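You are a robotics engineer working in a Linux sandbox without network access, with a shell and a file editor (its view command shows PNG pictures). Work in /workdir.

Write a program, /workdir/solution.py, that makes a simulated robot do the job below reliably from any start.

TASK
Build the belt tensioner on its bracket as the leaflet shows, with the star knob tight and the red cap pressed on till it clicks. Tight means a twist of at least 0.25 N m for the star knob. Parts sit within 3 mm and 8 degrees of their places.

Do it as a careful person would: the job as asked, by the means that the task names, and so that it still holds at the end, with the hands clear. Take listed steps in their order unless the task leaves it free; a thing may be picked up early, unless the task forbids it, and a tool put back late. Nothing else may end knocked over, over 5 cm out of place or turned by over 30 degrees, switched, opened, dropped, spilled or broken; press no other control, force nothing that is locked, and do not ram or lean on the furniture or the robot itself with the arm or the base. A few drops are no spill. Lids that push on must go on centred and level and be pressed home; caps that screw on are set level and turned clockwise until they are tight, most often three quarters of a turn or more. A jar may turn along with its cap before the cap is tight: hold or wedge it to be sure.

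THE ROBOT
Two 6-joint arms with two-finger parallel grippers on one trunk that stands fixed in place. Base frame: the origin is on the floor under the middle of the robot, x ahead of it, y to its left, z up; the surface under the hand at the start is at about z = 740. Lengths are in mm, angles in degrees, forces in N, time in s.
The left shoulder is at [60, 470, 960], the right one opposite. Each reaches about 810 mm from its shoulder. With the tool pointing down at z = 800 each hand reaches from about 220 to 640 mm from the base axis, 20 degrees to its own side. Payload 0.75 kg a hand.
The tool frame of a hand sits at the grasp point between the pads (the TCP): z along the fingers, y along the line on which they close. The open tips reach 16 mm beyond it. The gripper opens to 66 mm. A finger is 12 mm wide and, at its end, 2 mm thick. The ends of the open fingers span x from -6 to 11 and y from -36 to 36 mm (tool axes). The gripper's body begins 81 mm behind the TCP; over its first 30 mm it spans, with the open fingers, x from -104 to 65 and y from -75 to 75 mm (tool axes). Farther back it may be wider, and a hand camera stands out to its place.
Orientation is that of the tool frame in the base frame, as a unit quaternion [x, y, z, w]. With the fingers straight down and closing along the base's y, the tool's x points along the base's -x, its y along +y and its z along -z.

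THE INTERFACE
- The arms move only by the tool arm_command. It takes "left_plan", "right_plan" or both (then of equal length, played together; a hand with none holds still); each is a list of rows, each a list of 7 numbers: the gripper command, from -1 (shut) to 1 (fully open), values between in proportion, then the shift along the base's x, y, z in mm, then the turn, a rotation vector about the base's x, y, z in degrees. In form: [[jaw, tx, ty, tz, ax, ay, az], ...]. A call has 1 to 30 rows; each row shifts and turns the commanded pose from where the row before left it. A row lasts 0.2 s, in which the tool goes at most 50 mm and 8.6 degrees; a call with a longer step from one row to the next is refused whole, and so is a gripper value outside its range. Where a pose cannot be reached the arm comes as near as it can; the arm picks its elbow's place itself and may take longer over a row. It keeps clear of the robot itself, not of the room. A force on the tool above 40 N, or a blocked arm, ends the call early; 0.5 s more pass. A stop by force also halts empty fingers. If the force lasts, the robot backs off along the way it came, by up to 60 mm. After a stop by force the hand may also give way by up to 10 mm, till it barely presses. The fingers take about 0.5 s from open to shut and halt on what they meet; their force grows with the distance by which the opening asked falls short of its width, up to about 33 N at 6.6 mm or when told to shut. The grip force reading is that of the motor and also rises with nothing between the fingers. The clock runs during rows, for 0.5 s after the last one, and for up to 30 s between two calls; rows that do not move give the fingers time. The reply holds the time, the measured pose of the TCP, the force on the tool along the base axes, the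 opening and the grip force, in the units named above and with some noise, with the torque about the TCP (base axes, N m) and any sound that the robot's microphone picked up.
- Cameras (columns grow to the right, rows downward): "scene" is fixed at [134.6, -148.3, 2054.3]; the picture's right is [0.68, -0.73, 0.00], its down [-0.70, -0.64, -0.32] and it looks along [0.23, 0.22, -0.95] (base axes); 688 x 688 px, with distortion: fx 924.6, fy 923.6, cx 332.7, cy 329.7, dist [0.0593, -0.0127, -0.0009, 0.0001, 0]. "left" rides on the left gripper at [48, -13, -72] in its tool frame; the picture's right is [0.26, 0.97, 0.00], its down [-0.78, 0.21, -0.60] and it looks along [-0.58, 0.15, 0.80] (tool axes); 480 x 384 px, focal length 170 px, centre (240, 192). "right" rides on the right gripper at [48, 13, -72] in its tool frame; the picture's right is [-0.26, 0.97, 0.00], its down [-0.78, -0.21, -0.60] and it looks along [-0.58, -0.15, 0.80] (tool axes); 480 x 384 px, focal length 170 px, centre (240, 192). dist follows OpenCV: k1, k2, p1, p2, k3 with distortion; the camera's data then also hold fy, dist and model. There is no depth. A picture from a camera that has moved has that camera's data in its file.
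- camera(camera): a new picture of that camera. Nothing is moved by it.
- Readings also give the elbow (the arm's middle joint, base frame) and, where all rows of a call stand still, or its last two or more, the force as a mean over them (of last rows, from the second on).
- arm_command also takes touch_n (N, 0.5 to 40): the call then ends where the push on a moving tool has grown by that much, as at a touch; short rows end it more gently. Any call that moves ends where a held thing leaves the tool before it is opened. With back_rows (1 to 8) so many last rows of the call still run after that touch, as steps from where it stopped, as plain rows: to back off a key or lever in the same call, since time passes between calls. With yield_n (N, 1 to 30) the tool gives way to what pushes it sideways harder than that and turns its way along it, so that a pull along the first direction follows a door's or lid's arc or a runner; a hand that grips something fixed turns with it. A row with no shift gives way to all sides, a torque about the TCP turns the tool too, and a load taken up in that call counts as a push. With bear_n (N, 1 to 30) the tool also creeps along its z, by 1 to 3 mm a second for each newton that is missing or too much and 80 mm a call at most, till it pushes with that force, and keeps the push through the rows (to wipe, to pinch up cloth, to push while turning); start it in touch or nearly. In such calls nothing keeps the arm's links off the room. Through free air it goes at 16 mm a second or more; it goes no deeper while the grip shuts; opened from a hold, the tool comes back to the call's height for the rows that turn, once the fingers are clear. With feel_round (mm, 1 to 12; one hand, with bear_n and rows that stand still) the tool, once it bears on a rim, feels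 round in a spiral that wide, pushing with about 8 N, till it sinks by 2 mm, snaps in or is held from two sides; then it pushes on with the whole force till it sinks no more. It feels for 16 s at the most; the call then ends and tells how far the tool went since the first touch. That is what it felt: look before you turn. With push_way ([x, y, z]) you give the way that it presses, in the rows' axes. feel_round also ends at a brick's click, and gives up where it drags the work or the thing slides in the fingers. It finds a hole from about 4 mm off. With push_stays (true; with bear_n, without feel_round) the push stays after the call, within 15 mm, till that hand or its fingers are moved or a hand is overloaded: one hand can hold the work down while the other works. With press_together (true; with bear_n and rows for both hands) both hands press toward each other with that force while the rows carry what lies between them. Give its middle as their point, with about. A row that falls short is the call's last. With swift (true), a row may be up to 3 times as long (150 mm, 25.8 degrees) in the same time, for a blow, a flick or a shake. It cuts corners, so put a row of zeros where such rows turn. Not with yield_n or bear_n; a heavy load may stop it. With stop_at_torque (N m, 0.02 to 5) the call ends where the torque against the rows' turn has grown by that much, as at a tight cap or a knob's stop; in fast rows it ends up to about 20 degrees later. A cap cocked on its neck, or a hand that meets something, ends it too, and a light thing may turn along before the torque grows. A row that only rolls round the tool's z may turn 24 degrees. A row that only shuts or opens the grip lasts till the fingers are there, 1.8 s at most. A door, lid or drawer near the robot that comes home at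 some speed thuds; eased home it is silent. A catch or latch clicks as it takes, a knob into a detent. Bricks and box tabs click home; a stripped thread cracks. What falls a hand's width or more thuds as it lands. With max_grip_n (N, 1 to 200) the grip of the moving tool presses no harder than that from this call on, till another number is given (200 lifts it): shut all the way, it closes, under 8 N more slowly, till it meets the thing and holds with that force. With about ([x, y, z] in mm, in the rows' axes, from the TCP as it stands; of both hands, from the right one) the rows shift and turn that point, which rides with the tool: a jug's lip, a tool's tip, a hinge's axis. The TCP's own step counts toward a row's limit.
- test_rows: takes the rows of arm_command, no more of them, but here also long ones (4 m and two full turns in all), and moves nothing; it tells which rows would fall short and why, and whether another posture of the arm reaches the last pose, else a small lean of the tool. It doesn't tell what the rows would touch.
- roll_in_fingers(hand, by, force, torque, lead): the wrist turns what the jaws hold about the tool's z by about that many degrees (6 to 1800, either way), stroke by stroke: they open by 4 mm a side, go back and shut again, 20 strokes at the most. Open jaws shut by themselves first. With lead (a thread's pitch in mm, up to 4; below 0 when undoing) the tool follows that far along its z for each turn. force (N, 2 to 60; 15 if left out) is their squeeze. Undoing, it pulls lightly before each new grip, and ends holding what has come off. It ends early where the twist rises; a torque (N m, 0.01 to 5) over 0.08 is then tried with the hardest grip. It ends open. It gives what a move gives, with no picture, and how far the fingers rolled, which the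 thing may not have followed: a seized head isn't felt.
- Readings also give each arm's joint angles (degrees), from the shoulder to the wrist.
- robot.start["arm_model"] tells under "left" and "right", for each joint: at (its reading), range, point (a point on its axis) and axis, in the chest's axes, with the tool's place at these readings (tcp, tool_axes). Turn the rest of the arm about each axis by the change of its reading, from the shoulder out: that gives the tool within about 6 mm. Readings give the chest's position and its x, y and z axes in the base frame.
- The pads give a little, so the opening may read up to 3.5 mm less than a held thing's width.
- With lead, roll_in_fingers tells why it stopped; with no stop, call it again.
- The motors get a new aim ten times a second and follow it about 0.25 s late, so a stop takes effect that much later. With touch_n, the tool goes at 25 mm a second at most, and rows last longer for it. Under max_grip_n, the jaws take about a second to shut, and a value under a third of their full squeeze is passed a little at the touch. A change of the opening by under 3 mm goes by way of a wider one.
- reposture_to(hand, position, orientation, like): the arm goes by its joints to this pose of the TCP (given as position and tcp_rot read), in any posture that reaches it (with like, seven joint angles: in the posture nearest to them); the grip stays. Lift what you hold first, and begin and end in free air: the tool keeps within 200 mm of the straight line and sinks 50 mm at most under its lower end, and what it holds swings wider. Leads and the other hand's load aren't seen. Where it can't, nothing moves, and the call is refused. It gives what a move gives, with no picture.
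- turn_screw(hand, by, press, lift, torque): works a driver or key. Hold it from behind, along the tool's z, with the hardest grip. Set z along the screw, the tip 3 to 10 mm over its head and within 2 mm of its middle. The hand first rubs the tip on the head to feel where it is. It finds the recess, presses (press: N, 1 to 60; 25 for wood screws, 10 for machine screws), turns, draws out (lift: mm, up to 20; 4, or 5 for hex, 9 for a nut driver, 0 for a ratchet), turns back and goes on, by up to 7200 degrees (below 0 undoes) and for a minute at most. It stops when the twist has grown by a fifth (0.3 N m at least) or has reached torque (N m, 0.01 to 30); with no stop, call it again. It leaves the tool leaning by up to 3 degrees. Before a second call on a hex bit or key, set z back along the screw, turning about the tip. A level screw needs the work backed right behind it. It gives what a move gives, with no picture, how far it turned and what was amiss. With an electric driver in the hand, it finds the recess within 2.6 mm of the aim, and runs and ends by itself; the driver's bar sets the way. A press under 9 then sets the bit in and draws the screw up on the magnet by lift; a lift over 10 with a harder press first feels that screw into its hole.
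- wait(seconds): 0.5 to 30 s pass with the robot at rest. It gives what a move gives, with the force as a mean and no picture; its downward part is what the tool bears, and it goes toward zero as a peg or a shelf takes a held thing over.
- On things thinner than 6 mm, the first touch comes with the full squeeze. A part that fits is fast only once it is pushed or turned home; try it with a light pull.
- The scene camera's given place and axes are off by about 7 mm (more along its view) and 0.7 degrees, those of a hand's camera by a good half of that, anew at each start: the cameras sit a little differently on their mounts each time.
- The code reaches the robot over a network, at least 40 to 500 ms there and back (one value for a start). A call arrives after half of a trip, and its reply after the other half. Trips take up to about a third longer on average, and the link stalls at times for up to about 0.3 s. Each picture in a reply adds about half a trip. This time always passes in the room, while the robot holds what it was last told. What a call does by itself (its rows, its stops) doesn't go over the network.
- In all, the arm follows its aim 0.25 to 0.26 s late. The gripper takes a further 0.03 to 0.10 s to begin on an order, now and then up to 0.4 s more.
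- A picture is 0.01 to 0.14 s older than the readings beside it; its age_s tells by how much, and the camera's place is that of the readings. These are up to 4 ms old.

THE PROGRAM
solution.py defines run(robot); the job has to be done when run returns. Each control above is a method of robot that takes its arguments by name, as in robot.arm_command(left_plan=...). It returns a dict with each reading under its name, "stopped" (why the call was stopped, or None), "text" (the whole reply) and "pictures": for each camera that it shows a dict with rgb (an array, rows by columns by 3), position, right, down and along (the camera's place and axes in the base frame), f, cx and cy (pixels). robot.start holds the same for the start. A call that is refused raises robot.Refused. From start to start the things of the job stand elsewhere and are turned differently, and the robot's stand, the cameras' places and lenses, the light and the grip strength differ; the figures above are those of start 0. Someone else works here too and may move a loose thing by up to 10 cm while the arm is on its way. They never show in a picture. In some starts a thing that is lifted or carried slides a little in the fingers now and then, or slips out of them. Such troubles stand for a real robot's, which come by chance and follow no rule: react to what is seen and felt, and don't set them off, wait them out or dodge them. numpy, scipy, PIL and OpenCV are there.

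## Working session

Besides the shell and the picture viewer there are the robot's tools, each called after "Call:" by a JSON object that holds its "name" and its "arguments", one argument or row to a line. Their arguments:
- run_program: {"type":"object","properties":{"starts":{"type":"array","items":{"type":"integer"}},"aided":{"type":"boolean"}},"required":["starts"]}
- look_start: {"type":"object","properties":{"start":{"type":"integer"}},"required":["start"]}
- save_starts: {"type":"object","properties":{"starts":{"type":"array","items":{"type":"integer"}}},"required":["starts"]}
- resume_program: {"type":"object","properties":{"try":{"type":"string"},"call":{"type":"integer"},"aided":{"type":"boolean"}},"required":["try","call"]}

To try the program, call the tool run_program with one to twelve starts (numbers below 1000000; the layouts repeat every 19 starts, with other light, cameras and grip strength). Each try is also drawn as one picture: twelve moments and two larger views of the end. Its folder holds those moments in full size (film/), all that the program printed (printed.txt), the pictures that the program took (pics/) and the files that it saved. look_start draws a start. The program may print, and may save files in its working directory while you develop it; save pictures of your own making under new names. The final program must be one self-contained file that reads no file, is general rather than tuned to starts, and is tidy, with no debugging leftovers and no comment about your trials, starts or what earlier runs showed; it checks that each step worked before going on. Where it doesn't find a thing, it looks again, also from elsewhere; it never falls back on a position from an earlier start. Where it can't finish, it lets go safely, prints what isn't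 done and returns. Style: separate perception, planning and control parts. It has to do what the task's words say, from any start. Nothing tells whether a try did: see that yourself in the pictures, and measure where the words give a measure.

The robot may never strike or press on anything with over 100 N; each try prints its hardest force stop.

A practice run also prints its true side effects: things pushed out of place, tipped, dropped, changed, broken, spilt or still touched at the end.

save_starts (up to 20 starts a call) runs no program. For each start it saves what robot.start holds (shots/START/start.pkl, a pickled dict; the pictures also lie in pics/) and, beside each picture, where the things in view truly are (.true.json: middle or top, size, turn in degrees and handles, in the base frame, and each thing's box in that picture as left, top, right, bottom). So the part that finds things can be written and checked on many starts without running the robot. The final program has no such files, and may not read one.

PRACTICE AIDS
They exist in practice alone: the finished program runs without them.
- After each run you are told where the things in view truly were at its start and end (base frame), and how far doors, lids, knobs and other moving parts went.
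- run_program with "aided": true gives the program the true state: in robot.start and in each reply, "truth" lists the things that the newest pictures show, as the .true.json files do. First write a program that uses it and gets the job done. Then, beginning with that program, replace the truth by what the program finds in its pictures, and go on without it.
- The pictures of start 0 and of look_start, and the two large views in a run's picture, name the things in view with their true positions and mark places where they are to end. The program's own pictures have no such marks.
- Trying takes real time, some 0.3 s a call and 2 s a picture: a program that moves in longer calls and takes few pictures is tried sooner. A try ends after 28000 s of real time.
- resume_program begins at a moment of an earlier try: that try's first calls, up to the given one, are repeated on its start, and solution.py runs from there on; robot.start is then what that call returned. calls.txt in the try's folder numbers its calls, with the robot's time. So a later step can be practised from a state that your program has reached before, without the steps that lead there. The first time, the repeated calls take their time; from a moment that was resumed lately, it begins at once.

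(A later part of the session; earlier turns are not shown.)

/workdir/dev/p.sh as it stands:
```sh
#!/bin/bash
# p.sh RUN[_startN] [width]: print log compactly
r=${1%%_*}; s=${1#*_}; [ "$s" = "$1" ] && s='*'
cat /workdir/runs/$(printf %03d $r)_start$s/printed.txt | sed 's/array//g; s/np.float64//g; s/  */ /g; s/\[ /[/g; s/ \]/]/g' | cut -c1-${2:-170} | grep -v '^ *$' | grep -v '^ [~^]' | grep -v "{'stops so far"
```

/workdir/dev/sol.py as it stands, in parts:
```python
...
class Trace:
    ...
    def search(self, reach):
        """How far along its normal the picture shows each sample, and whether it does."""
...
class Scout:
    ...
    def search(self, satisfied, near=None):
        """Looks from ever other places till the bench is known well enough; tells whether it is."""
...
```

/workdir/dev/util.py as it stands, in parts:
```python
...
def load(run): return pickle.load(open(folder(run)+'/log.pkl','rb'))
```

```bash
cd /workdir && cat > dev/moves.py <<'E'
import sys,glob,pickle,os; import numpy as np
for d in sorted(glob.glob('/workdir/runs/0[34]*_start*')):
    if not os.path.exists(d+'/log.pkl'): continue
    try: L=pickle.load(open(d+'/log.pkl','rb'))['log']
    except Exception: continue
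    s=int(d.split('start')[-1]); first=[]; out=[]
    for n,name,k,o,H in L:
        for t in o.get('truth') or []:
            c=np.array(t['centre'])
            if n<=5:
                if not any(a==t['name'] and np.linalg.norm(b-c)<3 for a,b in first): first.append((t['name'],c))
            elif abs(t['foot_top_z'][0]-740)<9 and abs(t['foot_top_z'][0]-740)<(9 if t['tilt']>10 else .6):
                same=[b for a,b in first if a==t['name']]
                if not same: first.append((t['name'],c)); continue
                b=min(same,key=lambda b:np.linalg.norm(b-c))
                if np.linalg.norm(b-c)>8 and not any(x[1]==t['name'] and np.linalg.norm(x[3]-c[:2])<8 for x in out):
                    out.append((n,t['name'],b[:2],c[:2],round(np.linalg.norm(b-c)),round(min(np.hypot(c[0]-60,c[1]-y) for y in(470,-470))),t['tilt']))
    print(d[14:],s%19,len(L))
    for x in out: print('    ',*x)
E
python3 dev/moves.py 2>&1 | cut -c1-120 | head -200
```

```text
030_start0 0 23
034_start102 7 235
     30 flanged bush [488. 267.] [480. 198.] 69 500 0
     45 flanged bush [488. 267.] [358. -28.] 322 533 0
     84 tensioner arm [518.  45.] [383.  59.] 136 523 0
     194 axle spacer [ 610. -107.] [647. -67.] 54 712 0
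     196 axle spacer [ 610. -107.] [663. -51.] 77 734 0
034_start105 10 258
034_start107 12 277
034_start109 14 265
     56 tensioner arm [625. 215.] [366.  61.] 301 511 0
034_start111 16 305
     155 axle spacer [617. -33.] [393.  27.] 232 554 1
     239 sealed bearing [308.  33.] [317.   3.] 31 533 0
     279 retaining cap [ 431. -244.] [316.   2.] 272 533 0
034_start112 17 281
     45 tensioner arm [605. 277.] [592. 370.] 94 541 0
     100 star knob [724. 343.] [596. 285.] 141 567 1
034_start113 18 254
034_start125 11 324
     58 tensioner arm [601. 131.] [382.  41.] 237 536 0
     189 axle spacer [ 581. -197.] [ 599. -251.] 57 582 0
     190 axle spacer [ 581. -197.] [ 601. -259.] 65 581 0
     299 retaining cap [613.  51.] [360.   6.] 257 553 0
034_start41 3 287
     178 axle spacer [615.  17.] [362. -13.] 255 548 0
034_start42 4 312
     64 tensioner arm [472.  72.] [399.  39.] 80 548 0
034_start47 9 284
     58 tensioner arm [429. 374.] [309.   9.] 384 524 0
     61 tensioner arm [429. 374.] [270.  52.] 359 468 0
     73 tensioner arm [429. 374.] [309.  45.] 350 493 0
034_start55 17 127
035_start102 7 295
     34 flanged bush [488. 267.] [359. -27.] 321 534 1
     76 tensioner arm [518.  45.] [383.  60.] 136 522 0
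035_start209 0 277
     53 tensioner arm [625. 157.] [584. 275.] 125 559 0
     208 flanged idler [611.   4.] [390.  17.] 221 560 1
035_start210 1 221
035_start211 2 318
     59 tensioner arm [314. 172.] [569. 272.] 274 546 0
     231 flanged idler [ 588. -218.] [ 595. -206.] 14 597 0
035_start212 3 313
     184 axle spacer [615.  17.] [372. -17.] 245 550 0
035_start213 4 303
     55 tensioner arm [472.  72.] [399.  37.] 81 550 0
     111 star knob [459. 203.] [425. 298.] 101 403 0
035_start214 5 257
035_start215 6 288
035_start217 8 276
035_start222 13 317
     57 tensioner arm [522. 191.] [287.  63.] 268 466 0
035_start47 9 372
     22 flanged bush [578. 124.] [676. 141.] 99 698 0
     30 flanged bush [578. 124.] [695. 125.] 117 723 0
     69 tensioner arm [429. 374.] [436. 306.] 68 410 0
     85 tensioner arm [429. 374.] [307.  12.] 382 520 0
     272 flanged idler [639. -41.] [382. -21.] 258 553 2
     284 flanged idler [639. -41.] [444. -44.] 195 574 0
035_start55 17 258
     190 flanged idler [634. 137.] [643. 143.] 15 668 25
036_start210 1 1
036_start300 15 1
036_start301 16 1
036_start302 17 1
036_start303 18 1
036_start304 0 1
036_start305 1 1
036_start306 2 1
036_start307 3 1
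036_start308 4 1
036_start309 5 1
036_start310 6 1
037_start210 1 272
     198 flanged idler [ 600. -150.] [329.   0.] 310 542 1
037_start300 15 283
     214 flanged idler [ 553. -192.] [301.  -3.] 315 526 0
037_start301 16 299
     155 axle spacer [617. -33.] [397. -13.] 221 568 3
     237 sealed bearing [308.  33.] [321. -13.] 48 526 0
     273 retaining cap [ 431. -244.] [321. -14.] 255 525 1
037_start302 17 277
     67 clamp washer [453. 312.] [424. 265.] 55 418 0
037_start303 18 256
037_start304 0 306
     21 flanged bush [408. 126.] [443. 182.] 66 479 0
     56 tensioner arm [625. 157.] [581. 295.] 145 550 0
     221 flanged idler [611.   4.] [427.  14.] 184 585 0
037_start305 1 269
     200 flanged idler [ 600. -150.] [334.  -4.] 303 541 1
037_start306 2 294
     56 tensioner arm [314. 172.] [547. 247.] 245 536 1
037_start307 3 310
     186 axle spacer [615.  17.] [353. -16.] 264 540 1
037_start308 4 304
     55 tensioner arm [472.  72.] [392.  48.] 84 537 1
     273 retaining cap [ 666. -171.] [ 640. -116.] 61 679 0
037_start309 5 269
037_start310 6 303
     59 tensioner arm [459. 399.] [311.  18.] 409 517 0
038_start311 7 305
     36 flanged bush [488. 267.] [367.  -2.] 295 560 0
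     83 tensioner arm [518.  45.] [366.  58.] 153 513 0
038_start312 8 263
038_start313 9 322
     259 flanged idler [639. -41.] [394. -29.] 245 553 1
038_start314 10 261
     91 star knob [469. 398.] [484. 448.] 52 425 0
038_start315 11 327
     60 tensioner arm [601. 131.] [385.  46.] 232 534 0
     110 star knob [393. 283.] [344. 338.] 74 313 0
     111 star knob [393. 283.] [333. 351.] 91 298 0
     301 retaining cap [613.  51.] [342.  10.] 274 540 1
038_start316 12 219
     172 sealed bearing [601. -61.] [602.  -7.] 54 713 0
     173 sealed bearing [601. -61.] [603.  19.] 80 706 2
038_start317 13 289
038_start318 14 279
     62 tensioner arm [625. 215.] [358.  47.] 315 517 0
038_start319 15 303
     30 flanged bush [690. 228.] [732. 196.] 53 726 0
     44 flanged bush [690. 228.] [355.  21.] 394 537 2
     218 flanged idler [ 553. -192.] [ 493. -134.] 83 548 0
     234 flanged idler [ 553. -192.] [304.  -5.] 311 525 0
038_start320 16 305
     163 axle spacer [617. -33.] [384.  35.] 243 542 0
     244 sealed bearing [308.  33.] [308.  11.] 22 522 1
     278 retaining cap [ 431. -244.] [309.  10.] 282 523 1
038_start321 17 273
     216 sealed bearing [517. -79.] [478. -96.] 43 561 0
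     218 sealed bearing [436. -82.] [ 470. -100.] 38 552 0
038_start322 18 258
040_start313 9 335
     84 clamp washer [413. 237.] [454. 194.] 59 481 0
     249 flanged idler [639. -41.] [388. -34.] 251 546 1
040_start316 12 255
040_start323 0 300
     57 tensioner arm [625. 157.] [579. 289.] 140 550 0
     217 flanged idler [611.   4.] [358.   8.] 253 550 1
040_start324 1 275
     167 sealed bearing [398. 165.] [338. 221.] 82 373 0
     204 flanged idler [ 600. -150.] [342.   0.] 298 548 0
040_start325 2 280
     55 tensioner arm [314. 172.] [539. 270.] 245 519 1
040_start326 3 213
     171 axle spacer [615.  17.] [666.  32.] 53 748 0
     172 axle spacer [615.  17.] [675.  34.] 62 754 0
     173 axle spacer [615.  17.] [683.  36.] 71 759 0
040_start327 4 287
     56 tensioner arm [472.  72.] [401.  54.] 73 538 0
040_start328 5 261
040_start329 6 306
     22 flanged bush [431.  98.] [424. 177.] 79 467 0
     63 tensioner arm [459. 399.] [321.  14.] 409 525 0
040_start330 7 298
     33 flanged bush [488. 267.] [361.   0.] 296 558 0
     75 tensioner arm [518.  45.] [385.  58.] 134 525 1
040_start331 8 433
     108 star knob [435. -53.] [430.  85.] 138 534 52
040_start332 9 368
     23 flanged bush [578. 124.] [586. 197.] 73 593 0
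     77 tensioner arm [429. 374.] [327.   9.] 379 533 0
     286 flanged idler [639. -41.] [376. -24.] 264 547 1
```

```bash
cd /workdir && python3 -c "
import pickle
s=pickle.load(open('shots/3/start.pkl','rb'))
for j in s['arm_model']['left'].items() if isinstance(s['arm_model']['left'],dict) else s['arm_model']['left']: print(j)
"; cat src/70_control.py
```

```text
('at', [54.4, 28.22, 0.01, 67.86, 0.1, 84.95, 54.13])
('range', [[-175.0, 175.0], [-104.0, 70.0], [0.0, 0.0], [2.0, 178.0], [-175.0, 175.0], [-105.0, 126.0], [-175.0, 175.0]])
('point', [[60.0, 470.0, -48.0], [60.0, 470.0, 0.0], [60.0, 470.0, 0.0], [173.1, 312.0, 236.2], [288.9, 150.3, 215.0], [346.8, 69.4, 204.4], [345.6, 70.9, 99.6]])
('axis', [[0.0, 0.0, -1.0], [0.8131, 0.5822, 0.0], [0.0, 0.0, 0.0], [0.8131, 0.5822, 0.0], [-0.5789, 0.8085, 0.106], [0.813, 0.5823, -0.0018], [0.0119, -0.0136, 0.9998]])
('slides', [False, False, False, False, False, False, False])
('tcp', [344.5, 72.1, 4.7])
('tool_axes', [[-0.9999, 0.0036, 0.0111], [0.0037, 0.9999, 0.0135], [-0.0111, 0.0136, -0.9998]])
# =====================================================================================
# Control
# =====================================================================================

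DROOP = np.array([0.0, 1.4, 0.7, 0.0, 0.3, 0.0])  # how far joints hang behind their command
STICTION = np.array([0.1, 0.9, 0.3, 0.12, 0.2, 0.12])  # how far friction holds them back
TAKE_UP = np.array([0.12, 0.15, 0.45, 0.4, 0.5, 0.4])  # the turn over which friction builds up
SCATTER = np.array([0.05, 0.12, 0.15, 0.1, 0.12, 0.1])  # how much their place of rest varies
WANDER = np.array([0.5, 0.5, 0.8, 0.08, 0.08, 0.08])  # how much the commanded pose seems to shift in a move
ROW_SHIFT, ROW_TURN, MOST_ROWS = 46.0, 8.4, 30
CARRYING_PACE = 24.0  # mm in a row


class Trouble(Exception):
    """A step did not work."""


class Lag:
    """Learns how far an arm comes to rest from its command.

    Rows only shift the commanded pose, so that has to be estimated too, along with each joint's friction.
    """

    def __init__(self, linkage):
        self.linkage, self.friction = linkage, STICTION
        self.doubt = np.diag(np.r_[np.zeros(6), 0.05 + 0.15 * STICTION] ** 2)  # of the pose, then of the friction
        self.drag = np.zeros(6)  # the share of its friction that each joint has taken up, and which way

    def command_for(self, joints):
        return joints - DROOP * gravity_loads(joints) + self.friction * self.drag

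    def moved(self, change):
        self.drag = np.clip(self.drag + change / TAKE_UP, -1.0, 1.0)

    def forget(self):
        self.drag = np.zeros(6)
        self.doubt[:6, :6] += np.diag((12 * WANDER) ** 2)

    def learn(self, command, joints):
        """Takes in where a command has left the arm; gives a better estimate of that command."""
        self.doubt[:6, :6] += np.diag(WANDER ** 2)
        effects = np.c_[np.linalg.pinv(self.linkage.rates(joints)), np.diag(self.drag)]
        gain = self.doubt @ effects.T @ np.linalg.inv(effects @ self.doubt @ effects.T + np.diag(SCATTER ** 2))
        change = gain @ (command - self.command_for(joints))
        self.friction = np.clip(self.friction + change[6:], 0.5 * STICTION, STICTION + 0.3)
        self.doubt -= gain @ effects @ self.doubt
        return command - effects[:, :6] @ change[:6]


class Hand:
    """One arm with its gripper and camera. Moves are queued as rows and then sent."""

    def __init__(self, robot, name, sounds):
        self.robot, self.name, self.sounds = robot, name, sounds
        shoulder = np.add(robot.start["arm_model"][name]["point"][1], robot.start["chest position"])
        self.linkage = Linkage(shoulder.round())
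        self.calibration = Calibration(self.linkage, Camera.of(robot.start["pictures"][name]))
        self.calibrated = self.pressing = self.parked = False
        self.held = self.grip = None  # the part in the fingers, and how it was taken
        self.hold = self.first_hold = None  # its frame in the tool's: now, and when it was taken
        self.mishaps = []  # the postures in which something went wrong
        self.jaw, self.rows = 1.0, []
        self.lag, self.misreading = Lag(self.linkage), np.zeros(6)
        self._read(robot.start)
        self._assume_command()

    @property
    def tool(self):
        return self.calibration.tool(self.joints)

    def distance(self, point):
        return apart(point, self.linkage.shoulder)

    def inward(self, point):
        """The level direction from a point toward the shoulder."""
        return np.r_[(self.linkage.shoulder - point)[:2], 0.0] / self.distance(point)

    def twist(self, point):
        """The torque on the tool about the vertical through a point, in N m."""
        return self.moment[2] + np.cross(self.tool[:3, 3] - point, self.force)[2] / 1000

    def _read(self, reply):
        self.reading = pose(reply[f"{self.name}_position"],
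                            Rotation.from_quat(reply[f"{self.name}_tcp_rot"]).as_matrix())
        self.gap = reply[f"{self.name}_finger_gap"]
        self.force, self.moment = reply[f"{self.name}_force"], reply[f"{self.name}_moment"]
        self.joints = np.delete(reply[f"{self.name}_joint angles"], 2)
        self.sounds += re.findall(r"[a-z]+", str(reply.get("heard") or ""))
        self._locate()

    def _locate(self):
        joints = self.linkage.joints(nudged(self.reading, self.misreading))
        if joints is not None and abs(joints - self.joints).max() < 10:
            self.joints = joints
        if not self.pressing:
            self.aim = self.joints
        if self.held:
            self.held.frame = self.tool @ self.hold

    def _assume_command(self):
        self.lag.forget()
        self.aim = self.joints
        self.command = self.sent = self.lag.command_for(self.joints)

    def look(self):
        reply = self.robot.camera(camera=self.name)
        picture = Picture(reply["pictures"][self.name])
        self.misreading = difference(picture.camera.frame @ inverse(self.linkage.mount), self.reading)
        self._locate()
        return Sight(picture, self.calibration, self.joints, self.gap)

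    def _queue_commands(self, commands, pace):
        """Cuts a path of commanded joint angles into as few rows as the pace allows."""
        path = [self.command]
        for command in commands:
            count = int(abs(command - path[-1]).max() / min(0.5, pace / 40)) + 2
            path += list(np.linspace(path[-1], command, count)[1:])
        tools = [self.linkage.tool(joints) for joints in path]
        start = tools[0]
        for here, ahead in zip(tools[1:], tools[2:] + [None]):
            if ahead is None or (np.linalg.norm(difference(ahead, start).reshape(2, 3), axis=1) > (pace, ROW_TURN)).any():
                step, start = difference(here, start), here
                if abs(step).max() > 1e-4:
                    self.rows.append([self.jaw, *step.tolist()])
        self.command = path[-1]

    def queue(self, route, pace=ROW_SHIFT):
        """Queues a move through the given joint readings; a slow one first takes up the friction."""
        commands = []
        for joints in route:
            self.lag.moved(joints - self.aim)
            if not commands and pace < CARRYING_PACE:
                self._queue_commands([self.lag.command_for(self.aim)], ROW_SHIFT)
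            commands.append(self.lag.command_for(joints))
            self.aim = joints
        self._queue_commands(commands, pace)

    def queue_lines(self, tools, pace=ROW_SHIFT):
        """Queues straight moves of the tool from pose to pose."""
        route, start = [self.aim], self.calibration.tool(self.aim)
        for tool in tools:
            way = difference(tool, start)
            count = int(max(length(way[:3]) / 20, length(way[3:]) / 8)) + 1
            for step in range(1, count + 1):
                joints = self.calibration.joints(nudged(start, way * step / count))
                if joints is None or abs(joints[5]) > 174.5 or abs(joints - route[-1]).max() > 60:
                    raise Trouble(f"the {self.name} hand cannot go straight on from here")
                route.append(joints)
            start = tool
        self.queue(route[1:], pace)

    def queue_rise(self, height):
        try:
            self.queue_lines([shifted(self.calibration.tool(self.aim), height * UP)], 14.0)
        except Trouble:
            self.queue([self.aim + height * RAISE], 14.0)

    def queue_gap(self, gap, rows=0):
        self.jaw = float(np.clip(2 * gap / FULL_GAP - 1, -1.0, 1.0))
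        self.rows += [[self.jaw] + [0.0] * 6 for _ in range(rows)]

    def queue_slack(self):
        """Takes the command back to where the hand is, so that it presses no more."""
        self.aim, self.lag.drag, self.pressing = self.joints, np.zeros(6), False
        self._queue_commands([self.lag.command_for(self.joints)], ROW_SHIFT)

    def drop_queue(self):
        self.rows, self.command = [], self.sent

    def send(self):
        """Plays the queued rows; tells whether they ran to their end."""
        rows, self.rows, self.sent = self.rows or [[self.jaw] + [0.0] * 6], [], self.command
        for first in range(0, len(rows), MOST_ROWS):
            try:
                reply = self.robot.arm_command(**{f"{self.name}_plan": rows[first:first + MOST_ROWS]})
            except self.robot.Refused as refusal:
                self._assume_command()
                raise Trouble(f"the {self.name} arm refused a move: {refusal}") from refusal
            self._read(reply)
            stopped = bool(reply["stopped"]) or any("out of reach" in key for key in reply)
            dropped = self.held and self.gap < self.grip.handle.width - 7
            if stopped or dropped:
                self._assume_command()
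            if dropped:
                name, self.held = self.held.kind.name, None
                raise Trouble(f"the {name} has slipped out of the fingers")
            if stopped:
                return False
        if not self.pressing:
            self.command = self.sent = self.lag.learn(self.command, self.joints)
        return True

    def travel(self, joints, posts):
        """Goes over everything to the given joint readings."""
        if joints is None or (joints < JOINT_LOW - 3).any() or (joints > JOINT_HIGH + 3).any():
            raise Trouble(f"the {self.name} hand cannot reach there")
        route = plan_route(self, joints, posts)
        for leg in (route[:1], route[1:], [joints]):
            self.queue(leg, CARRYING_PACE if self.held else ROW_SHIFT)
        self.send()
        off = difference(self.calibration.tool(joints), self.tool)
        if length(off[:3]) > 30 or length(off[3:]) > 6:
            raise Trouble(f"the {self.name} arm was stopped on its way")

    def settle(self, tool, tolerance, pace, tries=4):
        """Moves straight to a pose, again and again till the tool is there."""
        for _ in range(tries):
            self.queue_lines([tool], pace)
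            if not self.send() or length(tool[:3, 3] - self.tool[:3, 3]) < tolerance:
                break

    def push(self, tools, pace):
        """Commands poses that the hand may be kept from; tells whether that went without a stop."""
        self.queue_lines(tools, pace)
        self.pressing = True
        return self.send()
```

```bash
cd /workdir && cat src/10_geometry.py src/55_sight.py; python3 dev/show.py 40_331 117 119 121 z=3 half=90 n=3 raw=1
```

```text
# =====================================================================================
# Geometry helpers (lengths in mm, angles in degrees, poses as 4 x 4 matrices)
# =====================================================================================

UP = np.array([0.0, 0.0, 1.0])


def turn(vector):
    return Rotation.from_rotvec(vector, degrees=True).as_matrix()


def turn_vector(matrix):
    return Rotation.from_matrix(matrix[:3, :3]).as_rotvec(degrees=True)


def rot_y(angle):
    c, s = math.cos(math.radians(angle)), math.sin(math.radians(angle))
    return np.array([[c, 0.0, s], [0.0, 1.0, 0.0], [-s, 0.0, c]])


def rot_z(angle):
    c, s = math.cos(math.radians(angle)), math.sin(math.radians(angle))
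    return np.array([[c, -s, 0.0], [s, c, 0.0], [0.0, 0.0, 1.0]])


def pose(position=(0, 0, 0), rotation=None):
    result = np.eye(4)
    result[:3, 3] = position
    if rotation is not None:
        result[:3, :3] = rotation
    return result


def inverse(frame):
    return pose(-frame[:3, :3].T @ frame[:3, 3], frame[:3, :3].T)


def apply(frame, points):
    return np.asarray(points, float) @ frame[:3, :3].T + frame[:3, 3]


def shifted(frame, shift):
    return pose(frame[:3, 3] + shift, frame[:3, :3])


def nudged(frame, step, pivot=None):
    """The frame shifted by step[:3] and turned by step[3:6] about the pivot, in outer axes."""
    pivot = frame[:3, 3] if pivot is None else pivot
    rotation = turn(step[3:6])
    return pose(pivot + step[:3] + rotation @ (frame[:3, 3] - pivot), rotation @ frame[:3, :3])


def difference(frame, other):
    """The step that nudges other onto frame."""
    return np.r_[frame[:3, 3] - other[:3, 3], turn_vector(frame[:3, :3] @ other[:3, :3].T)]


def length(vector):
    return float(np.linalg.norm(vector))


def apart(point, other):
    """The distance between two points as seen from above."""
    return length(np.subtract(point[:2], other[:2]))


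def heading(vector):
    return math.degrees(math.atan2(vector[1], vector[0]))


def wrapped(angle, period=360.0):
    return (angle + period / 2) % period - period / 2


def levelled(frame, z):
    """The frame set upright at the height z."""
    return pose((frame[0, 3], frame[1, 3], z), rot_z(heading(frame[:3, 0])))
# =====================================================================================
# Perception: what is known of the bench, and what a hand's picture adds to it
# =====================================================================================


class Bench:
    """The bracket, what stands behind it, the loose parts and those already mounted."""

    def __init__(self):
        self.bracket = None
        self.backdrop = []
        self.loose = []
        self.mounted = []
        self.refuted = []  # sightings that a close look did not bear out

    def known(self, kind):
        return [part for part in self.loose if part.kind is kind]

    def needed(self, kind):
        return sum(step.kind is kind for step in STEPS[len(self.mounted):])

    def complete(self):
        return self.bracket is not None and all(len(self.known(kind)) >= self.needed(kind) for kind in EDGES_OF)

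    def take_in(self, view):
        """Brings what is known up to date with a plan view."""
        if self.bracket is None:
            self.bracket = view.bracket()
        if self.bracket is not None:
            self.loose = [part for part in self.loose if view.bareness(part.middle) < 0.98]
            for part in view.parts(self.bracket):
                if self.needed(part.kind) and all(other.kind is not part.kind or apart(part.middle, other.middle) > 30
                                                  for other in self.loose + self.refuted):
                    self.loose.append(part)

    def besides(self, part):
        """The loose parts other than this one, under whatever name it may have been listed."""
        return [other for other in self.loose if part is None or apart(other.middle, part.middle) > 20]

    def mount(self, part):
        self.mounted.append(part)
        self.loose = [other for other in self.besides(part) if self.needed(other.kind)]

    def place_of(self, step):
        x, y, _ = self.bracket[:3, 3]
        if step.on_axle:
            x, y, _ = apply(self.mounted[1].frame, (AXLE_AT, 0.0, 0.0))
        return pose((x, y, BENCH + step.seat), rot_z(ARM_YAW))

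    def posts(self, left_out=None):
        """Upright cylinders (x, y, radius, top) that enclose everything on the bench."""
        posts = list(self.backdrop)
        for part in self.besides(left_out) + self.mounted:
            for hull, (_, _, radius, _) in zip(part.hulls(), part.cylinders()):
                posts.append((*hull[:, :2].mean(0), radius, hull[:, 2].max()))
        if self.bracket is not None:
            plate = [(x, y, 20.0, PLATE_TOP + 3) for x in (-30, 0, 30) for y in np.linspace(-115, 25, 6)]
            posts += [(*self.bracket[:2, 3] + (x, y), radius, BENCH + top) for x, y, radius, top in
                      plate + [(0.0, 0.0, POST_RADIUS, STUD_TOP), (0.0, -PIN_AT, 7.0, PIN_TOP)]]
        return np.array(posts).reshape(-1, 4)


class Sight:
    """One picture of a hand's camera."""

    def __init__(self, picture, calibration, joints, gap):
        self.picture, self.calibration, self.joints, self.gap = picture, calibration, joints, gap
        self._place_camera()

    def _place_camera(self):
        self.tool = self.calibration.tool(self.joints)
        self.picture.camera = self.calibration.camera(self.tool)

    def hidden(self, hulls, margin):
        return self.picture.cover(finger_hulls(self.tool, self.gap) + list(hulls), margin)

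    def gauge_fingers(self):
        seen = self.calibration.learn_from_fingers(self.picture, self.gap)
        self._place_camera()
        return seen

    def gauge_bracket(self, bracket, hiding, span=6):
        self._place_camera()
        seen = self.calibration.learn_from_bracket(self.picture, self.hidden(hiding, 4), self.joints, bracket, span)
        self._place_camera()
        return seen

    def measure(self, part, models, spread, span=0, turns=(0 * UP,), hiding=(), support=0.6):
        """The part's frame as the picture shows it, or None.

        spread tells how far the given frame may be off; the first search goes over span pixels
        and over the given turns.
        """
        camera, pivot = self.picture.camera, part.middle

        def view(step):
            return replace(camera, frame=inverse(nudged(part.frame, step, pivot)) @ camera.frame)

        spread = np.array(spread, float)
        fit = EdgeFit(self.picture, self.hidden(hiding, 2), models[part.kind], view,
                      np.diag(spread ** 2) if spread.ndim == 1 else spread @ spread.T)
        if span:
            fit.sweep(span, [np.r_[np.zeros(3), vector] for vector in turns])
        fit.refine()
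        return nudged(part.frame, fit.unknowns, pivot) if fit.support > support and fit.matched > 18 else None

    def plan_view(self, hiding):
        """The bench round the hand."""
        x, y = self.tool[:2, 3]
        area = (max(WORK_AREA[0], x - 260), min(WORK_AREA[1], x + 260), y - 260, y + 260)
        return PlanView(self.picture, self.hidden(hiding, 4), area)


def gauge_all(sights, bracket, hiding):
    """Calibrates a hand from several pictures, the highest first; tells whether enough of them fit."""
    sights, counts = sorted(sights, key=lambda sight: -sight.tool[2, 3] * sight.gap), []
    for gauge in (Sight.gauge_fingers, lambda sight: sight.gauge_bracket(bracket, hiding, 20)):
        left = sights
        for _ in range(2):
            left = [sight for sight in left if not gauge(sight)]
        counts.append(len(sights) - len(left))
    return min(counts) >= 2
```

View /workdir/view/a.png

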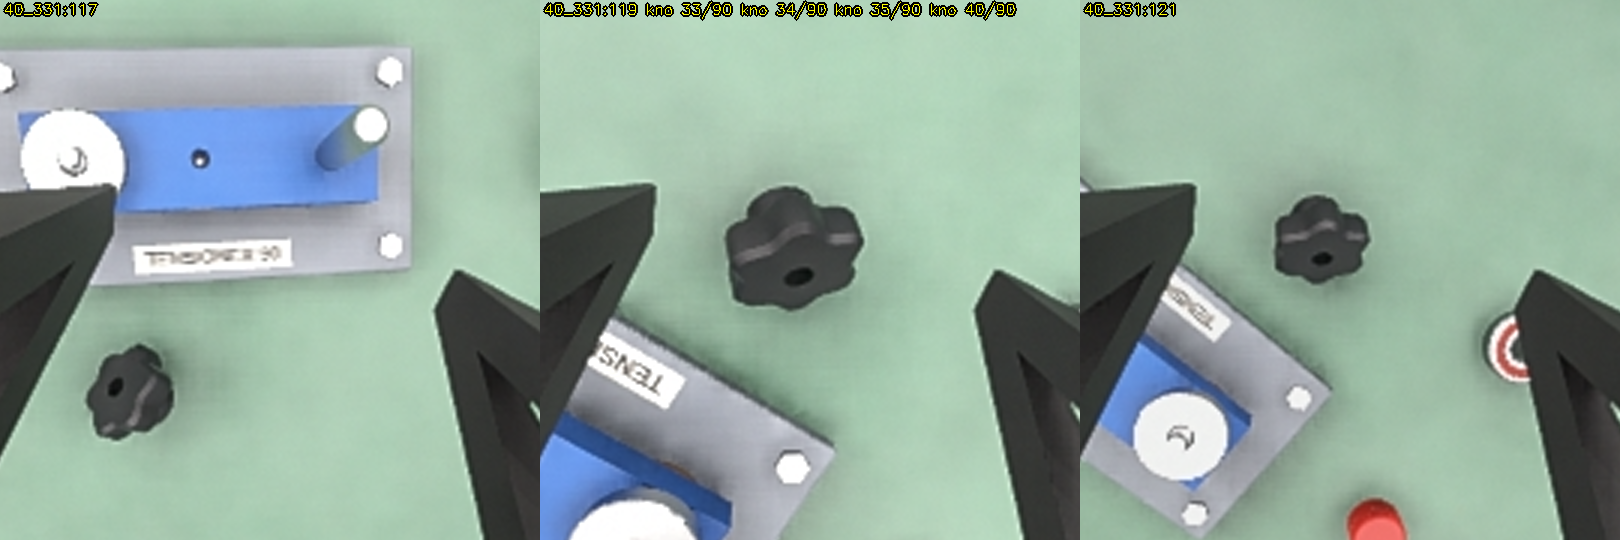

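```bash
cd /workdir && cat > dev/slips.py <<'E'
import sys,glob,pickle,os,re; import numpy as np
for d in sorted(glob.glob('/workdir/runs/0[34]*_start*')):
    t=open(d+'/printed.txt',errors='ignore').read() if os.path.exists(d+'/printed.txt') else ''
    names=re.findall(r'the ([a-z ]+) (?:has slipped|does not lie right)',t)
    if not names: continue
    L=pickle.load(open(d+'/log.pkl','rb'))['log']; i=0
    for j,(n,name,k,o,H) in enumerate(L):
        if 'left the tool' in str(o.get('stopped')):
            h='left' if 'left_plan' in k else 'right'; nm=names[min(i,len(names)-1)]; i+=1
            print(d[14:],n,nm,o['stopped'][:18],len(k[h+'_plan']),np.round(L[j-1][3].get(h+'_position',L[j-2][3].get(h+'_position'))),np.round(o[h+'_position']))
            seen=None
            for m in range(j-2,min(j+8,len(L))):
                x=[(t['centre'],t['tilt']) for t in L[m][3].get('truth') or [] if t['name']==nm]
                if x and x!=seen: print('     ',L[m][0],x); seen=x
E
python3 dev/slips.py 2>&1 | cut -c1-150
```

```text
034_start102 30 flanged bush stopped in row 11  18 [483. 273. 785.] [456. 123. 789.]
      28 [([489.0, 267.0, 776.0], 1)]
      30 [([480.0, 198.0, 750.0], 0)]
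034_start47 73 tensioner arm stopped in row 9 ( 15 [270.  34. 776.] [391.  11. 790.]
      71 [([270.0, 51.0, 792.0], 0)]
      73 [([309.0, 45.0, 771.0], 0)]
035_start211 231 flanged idler stopped in row 8 ( 15 [ 585. -217.  796.] [ 590. -152.  810.]
      229 [([587.0, -219.0, 779.0], 0)]
      231 [([595.0, -206.0, 755.0], 0)]
035_start47 69 tensioner arm stopped in row 11  21 [425. 371. 780.] [419. 216. 793.]
      67 [([429.0, 373.0, 796.0], 0)]
      68 [([429.0, 373.0, 797.0], 0)]
      69 [([436.0, 306.0, 771.0], 0)]
035_start47 284 flanged idler stopped in row 10  11 [384. -28. 795.] [495. -80. 870.]
      282 [([382.0, -20.0, 778.0], 0)]
      283 [([383.0, -20.0, 780.0], 0)]
      284 [([444.0, -44.0, 755.0], 0)]
037_start300 30 flanged bush stopped in row 10  10 [687. 241. 784.] [524. 208. 832.]
      28 [([689.0, 228.0, 769.0], 0)]
      30 [([561.0, 199.0, 760.0], 0)]
037_start304 221 flanged idler stopped in row 30  30 [599.   7. 795.] [379. -13. 799.]
      219 [([609.0, 5.0, 775.0], 0)]
      221 [([427.0, 14.0, 755.0], 0)]
038_start311 238 flanged idler stopped in row 4 ( 4 [ 475. -390.  774.] [ 474. -391.  799.]
      236 [([473.0, -396.0, 755.0], 0)]
      237 [([474.0, -397.0, 755.0], 0)]
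      238 [([477.0, -395.0, 755.0], 0)]
038_start319 218 flanged idler stopped in row 10  17 [ 549. -200.  793.] [448. -95. 793.]
      216 [([550.0, -193.0, 775.0], 1)]
      218 [([493.0, -134.0, 755.0], 0)]
040_start313 84 clamp washer stopped in row 10  16 [421. 248. 786.] [496. 130. 779.]
      82 [([414.0, 237.0, 771.0], 1)]
      84 [([454.0, 194.0, 744.0], 0)]
040_start330 228 flanged idler stopped in row 3 ( 4 [ 473. -401.  794.] [ 472. -401.  796.]
      226 [([472.0, -397.0, 760.0], 11)]
      227 [([472.0, -397.0, 758.0], 5)]
      228 [([475.0, -396.0, 755.0], 0)]
040_start331 108 star knob stopped in row 9 ( 12 [424. -52. 785.] [480.  30. 845.]
      106 [([435.0, -50.0, 771.0], 2)]
      108 [([430.0, 85.0, 755.0], 52)]
```

```bash
cd /workdir && dev/p.sh 40_332 200 | sed -n '/clamp washer$/,/star knob$/p' | head -50; dev/p.sh 35_212 200 | grep -B12 -A8 slipped
```

```text
== call 105 real 218s: clamp washer
[105] plan clamp washer left (27, 132, ([509.37, -5. , 769.5]), (0.58))
[108] locate clamp washer 72/72 [403.85 231.65 740.] [-2.98 4.73 -0. 0. -0.01 0.] [([413.0, 237.0, 744.0], [740.0, 748.0], -55.0, 0)]
[108] plan clamp washer left (27, 132, ([509.37, -5. , 769.5]), (0.28))
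[110] locate clamp washer 71/72 [400.86 236.39 740.] [-0.24 0.35 0.15 -0.01 0. -0.] [([413.0, 237.0, 744.0], [740.0, 748.0], -55.0, 0)]
[115] at grip [1.05 -0.65 -0.54 -0.3 -0.15 -0.22]
[116] closed 32.6 33.5 [0.96 -0.75 -0.34 -0.3 -0.15 -0.22]
Trouble: the clamp washer has slipped out of the fingers.
== call 117 real 236s: trouble
== call 118 real 237s: clamp washer
[118] plan clamp washer left (27, 300, ([509.37, -5. , 769.5]), (0.31))
[120] locate clamp washer 6/72 [419.53 592.49 740.] None [([419.0, 235.0, 744.0], [740.0, 748.0], -54.0, 0)]
[120] locate clamp washer 6/72 [419.53 592.49 740.] None [([419.0, 235.0, 744.0], [740.0, 748.0], -54.0, 0)]
[122] searched [419.53 592.49 744.] [('cap', ([427., -255.])), ('bearing', ([529., -191.])), ('bearing', ([576., -246.])), ('spacer', ([344., -124.])), ('knob', ([425., 117.])), ('idler', ([628., -41.
[124] overview [509.37 -5.] [('cap', ([427., -255.])), ('bearing', ([529., -191.])), ('bearing', ([576., -246.])), ('spacer', ([344., -124.])), ('knob', ([425., 117.])), ('idler', ([628., -41.])), ('i
[124] plan clamp washer left (27, 240, ([509.37, -5. , 769.5]), (0.58))
[127] locate clamp washer 72/72 [409.48 229.78 740.] [-2.71 4.56 0.3 -0.01 -0.01 -0.] [([419.0, 235.0, 744.0], [740.0, 748.0], -54.0, 0)]
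[127] plan clamp washer left (27, 240, ([509.37, -5. , 769.5]), (0.28))
[129] locate clamp washer 71/72 [406.78 234.34 740.3] [0.08 0.1 -0.02 -0.01 -0. 0.] [([419.0, 235.0, 744.0], [740.0, 748.0], -54.0, 0)]
[133] at grip [1.55 0.12 -0.81 0.09 -0.05 0.25]
[134] closed 32.4 33.3 [3.17 -0.08 0.21 0.22 -0.15 0.28]
[136] hold 57/59 32.4 [-1.89 -0.18 0.8 0.01 1.15 -0.]
[138] bracket 146/146 [0.31 -0.15 0.06]
[138] hold 58/58 32.4 [-2.03 -0.31 1.23 -0.15 1.83 -0.01]
[140] bracket 148/148 [0.05 0.05 0.06]
[140] hold 57/58 32.4 [-1.99 -0.36 1.5 -0.19 1.73 -0.01]
[140] off [0.45 -0.91 25.06 0.09 0.1 -0.14]
== call 140 real 283s: aligned
[141] down 22.06 [0.54 -0.99 23.05] [2.0, -2.3, 1.2]
[142] down 20.05 [1.01 -0.49 21.05] [0.9, -0.7, 2.1]
[143] down 18.05 [0.14 1.01 15.03] [5.3, -6.8, 1.9]
[144] down 7.03 [0.09 0.57 9.13] [-0.3, 0.1, 0.9]
[145] down -4.5 [0.98 -0.48 2.27] [-5.3, 4.7, 8.8]
[146] down -4.5 [0.52 -0.56 2.61] [-4.4, 4.4, 1.0]
[149] seated 168/168 48/48 [-0.17 0.25 1.22 -0.65 -0.82 -0.] [([520.0, -6.0, 774.0], [770.0, 778.0], -87.0, 0)]
== call 149 real 299s: star knob
[247] down 43.1 [0.17 -1.3 38.08] [0.1, 1.0, 2.4]
[248] down 30.08 [-0.67 -0.68 24.99] [0.4, -0.8, 1.6]
[249] down 10.99 [0.09 -1.03 6.94] [0.4, -0.1, 1.4]
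[250] down -4.5 [1.22 -0.01 -4.16] [-1.5, -1.4, 7.8]
[253] seated 131/131 110/112 [0.14 -0.1 0.07 -0.21 0.34 -0.] [([521.0, -95.0, 795.0], [780.0, 810.0], -168.0, 0)]
== call 253 real 964s: sealed bearing
[253] plan sealed bearing right (27, 288, ([515.91, -81.1 , 799.5]), (0.25))
[256] locate sealed bearing 121/124 [385. -397.5 740.] [-1.69 0.21 -0.78 0.01 -0.01 0.] [([389.0, -413.0, 745.0], [740.0, 750.0], 61.0, 0), ([521.0, -95.0, 785.0], [780.0, 790.0], -94.0, 0)]
[256] plan sealed bearing right (27, 288, ([515.91, -81.1 , 799.5]), (0.25))
[258] locate sealed bearing 119/124 [383.31 -397.29 739.22] [0.17 0.02 -0.15 -0. -0. 0.] [([389.0, -413.0, 745.0], [740.0, 750.0], 61.0, 0), ([521.0, -95.0, 785.0], [780.0, 790.0], -94.0, 0)]
[262] at grip [2.01 0.02 -0.21 -0.16 -0.32 -0.04]
[263] closed 30.5 33.4 [-0.42 -0.26 -0.56 -0.02 0.02 0.12]
Trouble: the sealed bearing has slipped out of the fingers.
== call 264 real 990s: trouble
== call 265 real 992s: sealed bearing
[267] overview [515. 9.38] [('cap', ([353., -197.])), ('bearing', ([386., -398.]))]
[267] plan sealed bearing right (27, 96, ([515.91, -81.1 , 799.5]), (0.55))
[269] locate sealed bearing 122/124 [386.25 -397.5 740.] [-0.45 0.79 -0.49 -0. 0.01 0.] [([391.0, -412.0, 745.0], [740.0, 750.0], 57.0, 0), ([521.0, -95.0, 785.0], [780.0, 790.0], -94.0, 0)]
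[269] plan sealed bearing right (27, 96, ([515.91, -81.1 , 799.5]), (0.25))
[271] locate sealed bearing 117/124 [385.8 -396.71 739.51] [-0.11 0.14 -0.12 0.01 0.01 0.] [([391.0, -412.0, 745.0], [740.0, 750.0], 57.0, 0), ([521.0, -95.0, 785.0], [780.0, 790.0], -94.0, 0)]
[272] at grip [0.48 -0.39 0.49 -0. -0.05 0.04]
```

```bash
cd /workdir && cat > dev/knobgrips.py <<'E'
import glob,re
rows=[]
for d in sorted(glob.glob('/workdir/runs/0[34]*_start*')):
    try: t=open(d+'/printed.txt',errors='ignore').read()
    except: continue
    yaw=None
    for l in t.splitlines():
        m=re.search(r'plan star knob \w+ \((-?\d+), (\d+)',l)
        if m: lean,yaw=int(m[1]),int(m[2]); closed=None
        elif ' plan ' in l or 'aligned' in l: yaw=None
        elif yaw is not None and ' closed ' in l: closed=l.split()[2:4]
        elif yaw is not None and ' hold ' in l and closed: rows.append((yaw%60,lean,d[14:],closed,re.sub(r'\s+',' ',l.split(' hold ')[1]))); closed=None
for r in sorted(rows): print(*r)
E
python3 dev/knobgrips.py
```

```text
0 27 034_start111 ['35.3', '22.1'] 69/69 35.3 [ 0.48 0.01 1.54 0.82 0.2 -0.1 ]
0 27 034_start112 ['35.1', '27.7'] 67/69 35.1 [ 0.39 -0.08 0.66 0.59 0.04 -0.72]
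0 27 035_start209 ['35.0', '32.7'] 68/68 35.0 [ 0.18 0.05 0.83 0.88 -0.2 0.18]
0 27 035_start214 ['35.3', '32.6'] 69/69 35.3 [ 1.58 -0.06 1.09 0.51 -0.32 -0.11]
0 27 037_start301 ['35.3', '23.7'] 69/70 35.3 [ 0.17 -0.03 2.34 0.49 -0.07 -0.14]
0 27 037_start304 ['35.3', '32.8'] 69/69 35.3 [-0.06 -0.08 1.64 0.61 0.32 0.42]
0 27 037_start309 ['35.3', '33.3'] 68/68 35.3 [ 0.19 -0.13 0.94 0.45 0.14 0.02]
0 27 038_start314 ['36.2', '22.4'] 70/70 36.2 [-0.23 -0.18 0.77 0.29 0.16 0.12]
0 27 038_start320 ['35.3', '24.6'] 69/69 35.3 [ 0.98 0.03 2.39 0.76 -0.18 0.21]
0 27 040_start323 ['35.2', '32.9'] 70/70 35.2 [-0.33 0.21 1.48 0.93 -0.28 0.39]
0 27 040_start328 ['35.3', '33.0'] 70/70 35.3 [ 0.19 0.09 0.29 0.61 -0.65 0.51]
0 36 035_start213 ['35.3', '32.6'] 66/66 35.3 [ 0.08 0.01 0.94 0.63 1.13 -0.33]
0 36 035_start215 ['35.4', '30.1'] 68/68 35.4 [-1.19 0.03 0.62 0.33 0.84 0.03]
0 36 035_start222 ['35.7', '33.2'] 69/69 35.7 [-1.03 -0. 0.29 0.55 0.92 -0.17]
0 36 037_start308 ['35.3', '32.8'] 67/67 35.3 [-0.49 -0.03 1.52 0.84 0.75 -0.24]
0 36 037_start310 ['35.3', '22.7'] 66/66 35.3 [-0.45 0.07 1.28 0.73 1.08 0.54]
0 36 038_start317 ['35.8', '32.6'] 69/69 35.8 [-0.47 0. 0.65 0.9 0.75 -0.02]
0 36 040_start327 ['35.2', '33.7'] 67/67 35.2 [ 0.85 -0. 0.52 0.62 0.8 -0.67]
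0 36 040_start329 ['35.3', '33.5'] 67/67 35.3 [-0.42 -0.09 0.89 0.16 1.21 0.22]
0 40 034_start42 ['35.2', '33.0'] 59/64 35.2 [-0.27 0.02 0.13 0.32 1.36 -0.12]
0 40 035_start211 ['35.3', '28.6'] 64/65 35.3 [-0.28 -0.07 0.72 0.34 1.69 1.01]
0 40 037_start306 ['35.4', '32.3'] 63/64 35.4 [-0.35 0.01 0.9 0.45 1.73 0.04]
0 40 038_start315 ['35.5', '32.9'] 65/65 35.5 [-0.43 0.09 -0.21 0.3 1.36 0.05]
0 40 040_start325 ['35.3', '32.4'] 66/66 35.3 [-0.18 0.05 0.87 0.31 1.84 0.67]
30 27 034_start102 ['35.7', '26.5'] 74/74 35.7 [ 0.28 -0.06 1.31 -1.05 -0.11 -0.01]
30 27 034_start105 ['35.6', '23.3'] 74/74 35.6 [ 0.46 -0.09 1.48 0.49 -0.43 0.81]
30 27 034_start107 ['35.2', '33.1'] 72/72 35.2 [-0.16 0.02 1.71 0.53 0.54 -0.29]
30 27 034_start109 ['35.2', '26.7'] 73/73 35.2 [-0.17 0.08 1. 0.69 0.23 0.07]
30 27 034_start113 ['35.2', '33.5'] 73/73 35.2 [-0.48 -0.1 1.45 0.02 -0.28 -0.43]
30 27 035_start102 ['35.9', '26.6'] 74/74 35.9 [-0.24 0.06 1.06 -0.5 0.09 -0.18]
30 27 035_start210 ['35.9', '29.2'] 76/76 37.1 [-0.33 -0.05 0.83 0.55 0.26 0.26]
30 27 037_start210 ['36.1', '28.6'] 74/74 36.1 [-0.27 -0.13 1.13 0.72 -0.23 -0.06]
30 27 037_start300 ['35.3', '32.8'] 73/73 35.3 [-0.47 0.04 0.7 0.61 -0.15 0.19]
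30 27 037_start303 ['35.2', '21.8'] 73/73 35.2 [ 0.62 -0. 1.54 0.48 -0.65 -0.6 ]
30 27 037_start305 ['35.9', '28.8'] 75/75 35.9 [ 0.1 -0.08 1.15 0.38 -0.1 6.13]
30 27 038_start311 ['35.9', '32.6'] 74/74 35.9 [-0.38 -0.02 -0.39 -0.72 0.05 -0.07]
30 27 038_start316 ['35.0', '32.6'] 74/74 35.0 [ 0.38 -0.05 -0.42 0.58 0.09 0.01]
30 27 038_start318 ['35.5', '32.8'] 75/75 35.5 [ 0.82 0.04 1.75 0.71 0.2 -0.14]
30 27 038_start319 ['35.1', '33.2'] 73/73 35.1 [ 1.11 0.08 0.67 0.67 -0.29 0.01]
30 27 038_start322 ['35.2', '24.1'] 73/73 35.2 [-0.73 -0.06 1.34 0.56 -0.05 -0.65]
30 27 040_start316 ['35.3', '32.7'] 73/73 35.2 [-0.45 -0.05 1.21 0.79 0.37 -0.15]
30 27 040_start324 ['35.7', '32.8'] 72/72 35.7 [ 0.29 -0.19 0.96 0.51 -0.13 -0.17]
30 27 040_start330 ['35.8', '30.3'] 75/75 35.7 [-0.14 -0.01 0.1 -0.55 -0.67 -5.32]
30 32 035_start217 ['36.1', '23.2'] 76/76 36.1 [-0.14 0.14 2.74 0.75 0.33 -0.19]
30 32 038_start312 ['35.9', '27.5'] 72/72 35.9 [-0.68 -0.03 0.01 0.75 0.64 -0.12]
30 32 040_start331 ['35.8', '22.5'] 72/72 35.8 [-0.06 -0.14 1.07 -0.02 0.46 -0.03]
30 36 034_start47 ['35.7', '25.1'] 74/74 35.7 [-0.46 0.05 0.49 0.83 0.51 0.77]
30 36 035_start47 ['35.3', '24.9'] 74/74 35.3 [-0.88 -0.08 -0.31 0.19 0.71 0.33]
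30 36 035_start55 ['35.3', '31.5'] 72/72 35.3 [-0.58 -0.02 1.07 0.26 0.98 -0.46]
30 36 037_start302 ['35.5', '33.2'] 72/73 35.5 [-0.04 0.15 0.78 0.5 1.43 -0.21]
30 36 038_start313 ['35.4', '24.7'] 70/70 35.4 [ 0.36 -0.11 1.25 0.61 0.65 0.54]
30 36 038_start321 ['35.3', '23.3'] 68/71 35.3 [-0.32 0.02 1.32 0.55 1.45 -0.58]
30 36 040_start313 ['35.3', '24.6'] 72/72 35.3 [ 0.07 -0.11 0.74 0.38 0.62 -0.19]
30 36 040_start332 ['35.3', '32.8'] 69/69 35.3 [-0.37 -0.11 0.74 0.46 0.86 0.2 ]
30 40 034_start125 ['35.4', '32.9'] 66/66 35.4 [ 0.44 -0.16 0.06 0.41 0.73 0.5 ]
30 40 034_start41 ['35.7', '32.8'] 69/69 35.7 [-0.72 -0.14 1.21 0.17 1.07 0.13]
30 40 035_start212 ['35.8', '33.2'] 69/69 35.8 [-0.71 -0.03 1.27 0.5 1.32 -0.24]
30 40 037_start307 ['35.9', '33.5'] 67/67 35.9 [-0.46 0.02 0.31 0.73 1.45 -0.01]
30 40 040_start326 ['35.9', '21.6'] 70/70 35.9 [-0.06 0.05 0.44 0.45 1.37 -0.11]
```

```bash
cd /workdir && cat dev/replay.py dev/why.py dev/masks.py dev/ed.py | head -120
```

```text
"""helpers to rebuild Sights from a run's log"""
import sys; sys.path.insert(0,'/workdir/dev')
import sol
from sol import *
from util import *
class Fake:
    def __init__(s,start): s.start=start
    def camera(s,camera): return s.reply
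def sights(L,calls,hand=None):
    r=Fake(L['log'][0][3]); by={l[0]:l for l in L['log']}; out=[]
    for n in calls:
        name=by[n][2]['camera']; hand=hand or Hand(r,name,[]); hand.robot=r
        hand._read([l for l in L['log'] if l[0]<n and 'left_position' in l[3]][-1][3]); r.reply=by[n][3]; out.append(hand.look())
    return hand,out
def sight(L,n):
    hand,(s,)=sights(L,[n]); l=[l for l in L['log'] if l[0]>=n][:2][-1]
    hand.calibration.errors=l[4][hand.name]['errors'].copy(); s._place_camera(); return s
def job_at(L,n):
    return thaw(L['snaps'][max((k for k in L['snaps'] if k<=n),default=min(L['snaps']))])
import sys; sys.path.insert(0,'/workdir/dev')
from replay import *
def case(run,n,kind):
    L=load(run); job=job_at(L,n); txt=open(folder(run)+'/printed.txt').read()
    m=re.search(r'\[%d\] locate %s \S+ \[(.*?)\] \[(.*?)\]'%(n,kind.name),txt); p=np.array(m[1].split(),float)+np.array(m[2].split(),float)[:3]
    part=Part(kind,pose(p)); job.bench.loose=[q for q in job.bench.loose if q.kind is not kind or kind is BEARING]+[part]
    return job,part
if __name__=='__main__':
  for run,n,kind in (('34_102',200,SPACER),('34_47',244,IDLER),('34_55',89,KNOB),('34_112',207,IDLER)):
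    job,part=case(run,n,kind); posts=job.bench.posts(part); print(run,part.position,[round(h.distance(part.position-h.calibration.errors[21:24])) for h in job.hands], 'backdrop',np.array(job.bench.backdrop)[::3][[0,7,-1]].ravel())
    for hand in job.hands:
        if hand.distance(part.position)>790: continue
        for lean in (50,45,40,36,32,-38,-44,-50,-56,-62):
            R=[]
            for yaw in range(0,360,6):
                g=Grip(hand,kind.handle,lean,yaw); t=g.tool(part.frame); j=hand.calibration.joints(t)
                if j is None: continue
                body=apply(t,BODY_POINTS); m=np.minimum(j-JOINT_LOW,JOINT_HIGH-j)
                r=(clearance(apply(t,finger_points(kind.handle.opening)),posts),clearance(body,posts)-4,body[:,2].min()-BENCH-4)
                R.append((min(m.min(),(min(r)-2)/3),yaw,j.round(),np.round(r)))
            if R: print('  ',hand.name,lean,*[np.round(x,1) for x in max(R,key=lambda r:r[0])])
import sys; sys.path.insert(0,'/workdir/dev')
from replay import *
def mask_image(v):
    im=np.zeros(v.red.shape+(3,),np.uint8); im[~v.seen]=(60,0,60)
    for m,c in((v.green,(0,120,0)),(v.grey,(128,128,128)),(v.white,(255,255,255)),(v.red,(0,0,255)),(v.gold,(0,200,255)),(v.blue,(255,0,0))): im[m]=c
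    return im[::-1,::-1]
def flat(v,pic): return cv2.remap(pic.rgb,v.camera.project(v.points).astype(np.float32),None,cv2.INTER_LINEAR)[::-1,::-1,::-1].astype(np.uint8)
if __name__=='__main__':
    ims=[]
    for a in sys.argv[1:]:
        run,n=a.split(':')
        if run=='s': pic=Picture(pickle.load(open(f'shots/{n}/start.pkl','rb'))['pictures']['scene']); v=PlanView(pic,pic.cover([],0))
        else:
            L=load(run); n=int(n); l=[l for l in L['log'] if l[0]==n][0]
            if l[2]['camera']=='scene': pic=Picture(l[3]['pictures']['scene']); v=PlanView(pic,pic.cover([],0))
            else: s=sight(L,n); pic=s.picture; v=s.plan_view([])
        for im in flat(v,pic),mask_image(v):
            f=min(500/im.shape[1],272/im.shape[0]); im=cv2.resize(im,None,fx=f,fy=f,interpolation=cv2.INTER_AREA); ims.append(im)
    w=max(i.shape[1] for i in ims); h=max(i.shape[0] for i in ims)
    cv2.imwrite('view/a.png',grid([np.pad(i,((0,h-i.shape[0]),(0,w-i.shape[1]),(0,0))) for i in ims],2 if w>300 else 4))
def sub(f,*pairs):
    import glob
    f=glob.glob('/workdir/src/%s*'%f)[0] if f[0].isdigit() else f
    s=open(f).read()
    for a,b in zip(pairs[::2],pairs[1::2]):
        assert a in s,a
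        s=s.replace(a,b)
    open(f,'w').write(s)
def between(f,a,b,new):
    import glob
    f=glob.glob('/workdir/src/%s*'%f)[0] if f[0].isdigit() else f
    s=open(f).read(); i=s.index(a); j=s.index(b,i) if b else len(s)
    open(f,'w').write(s[:i]+new+s[j:])
```

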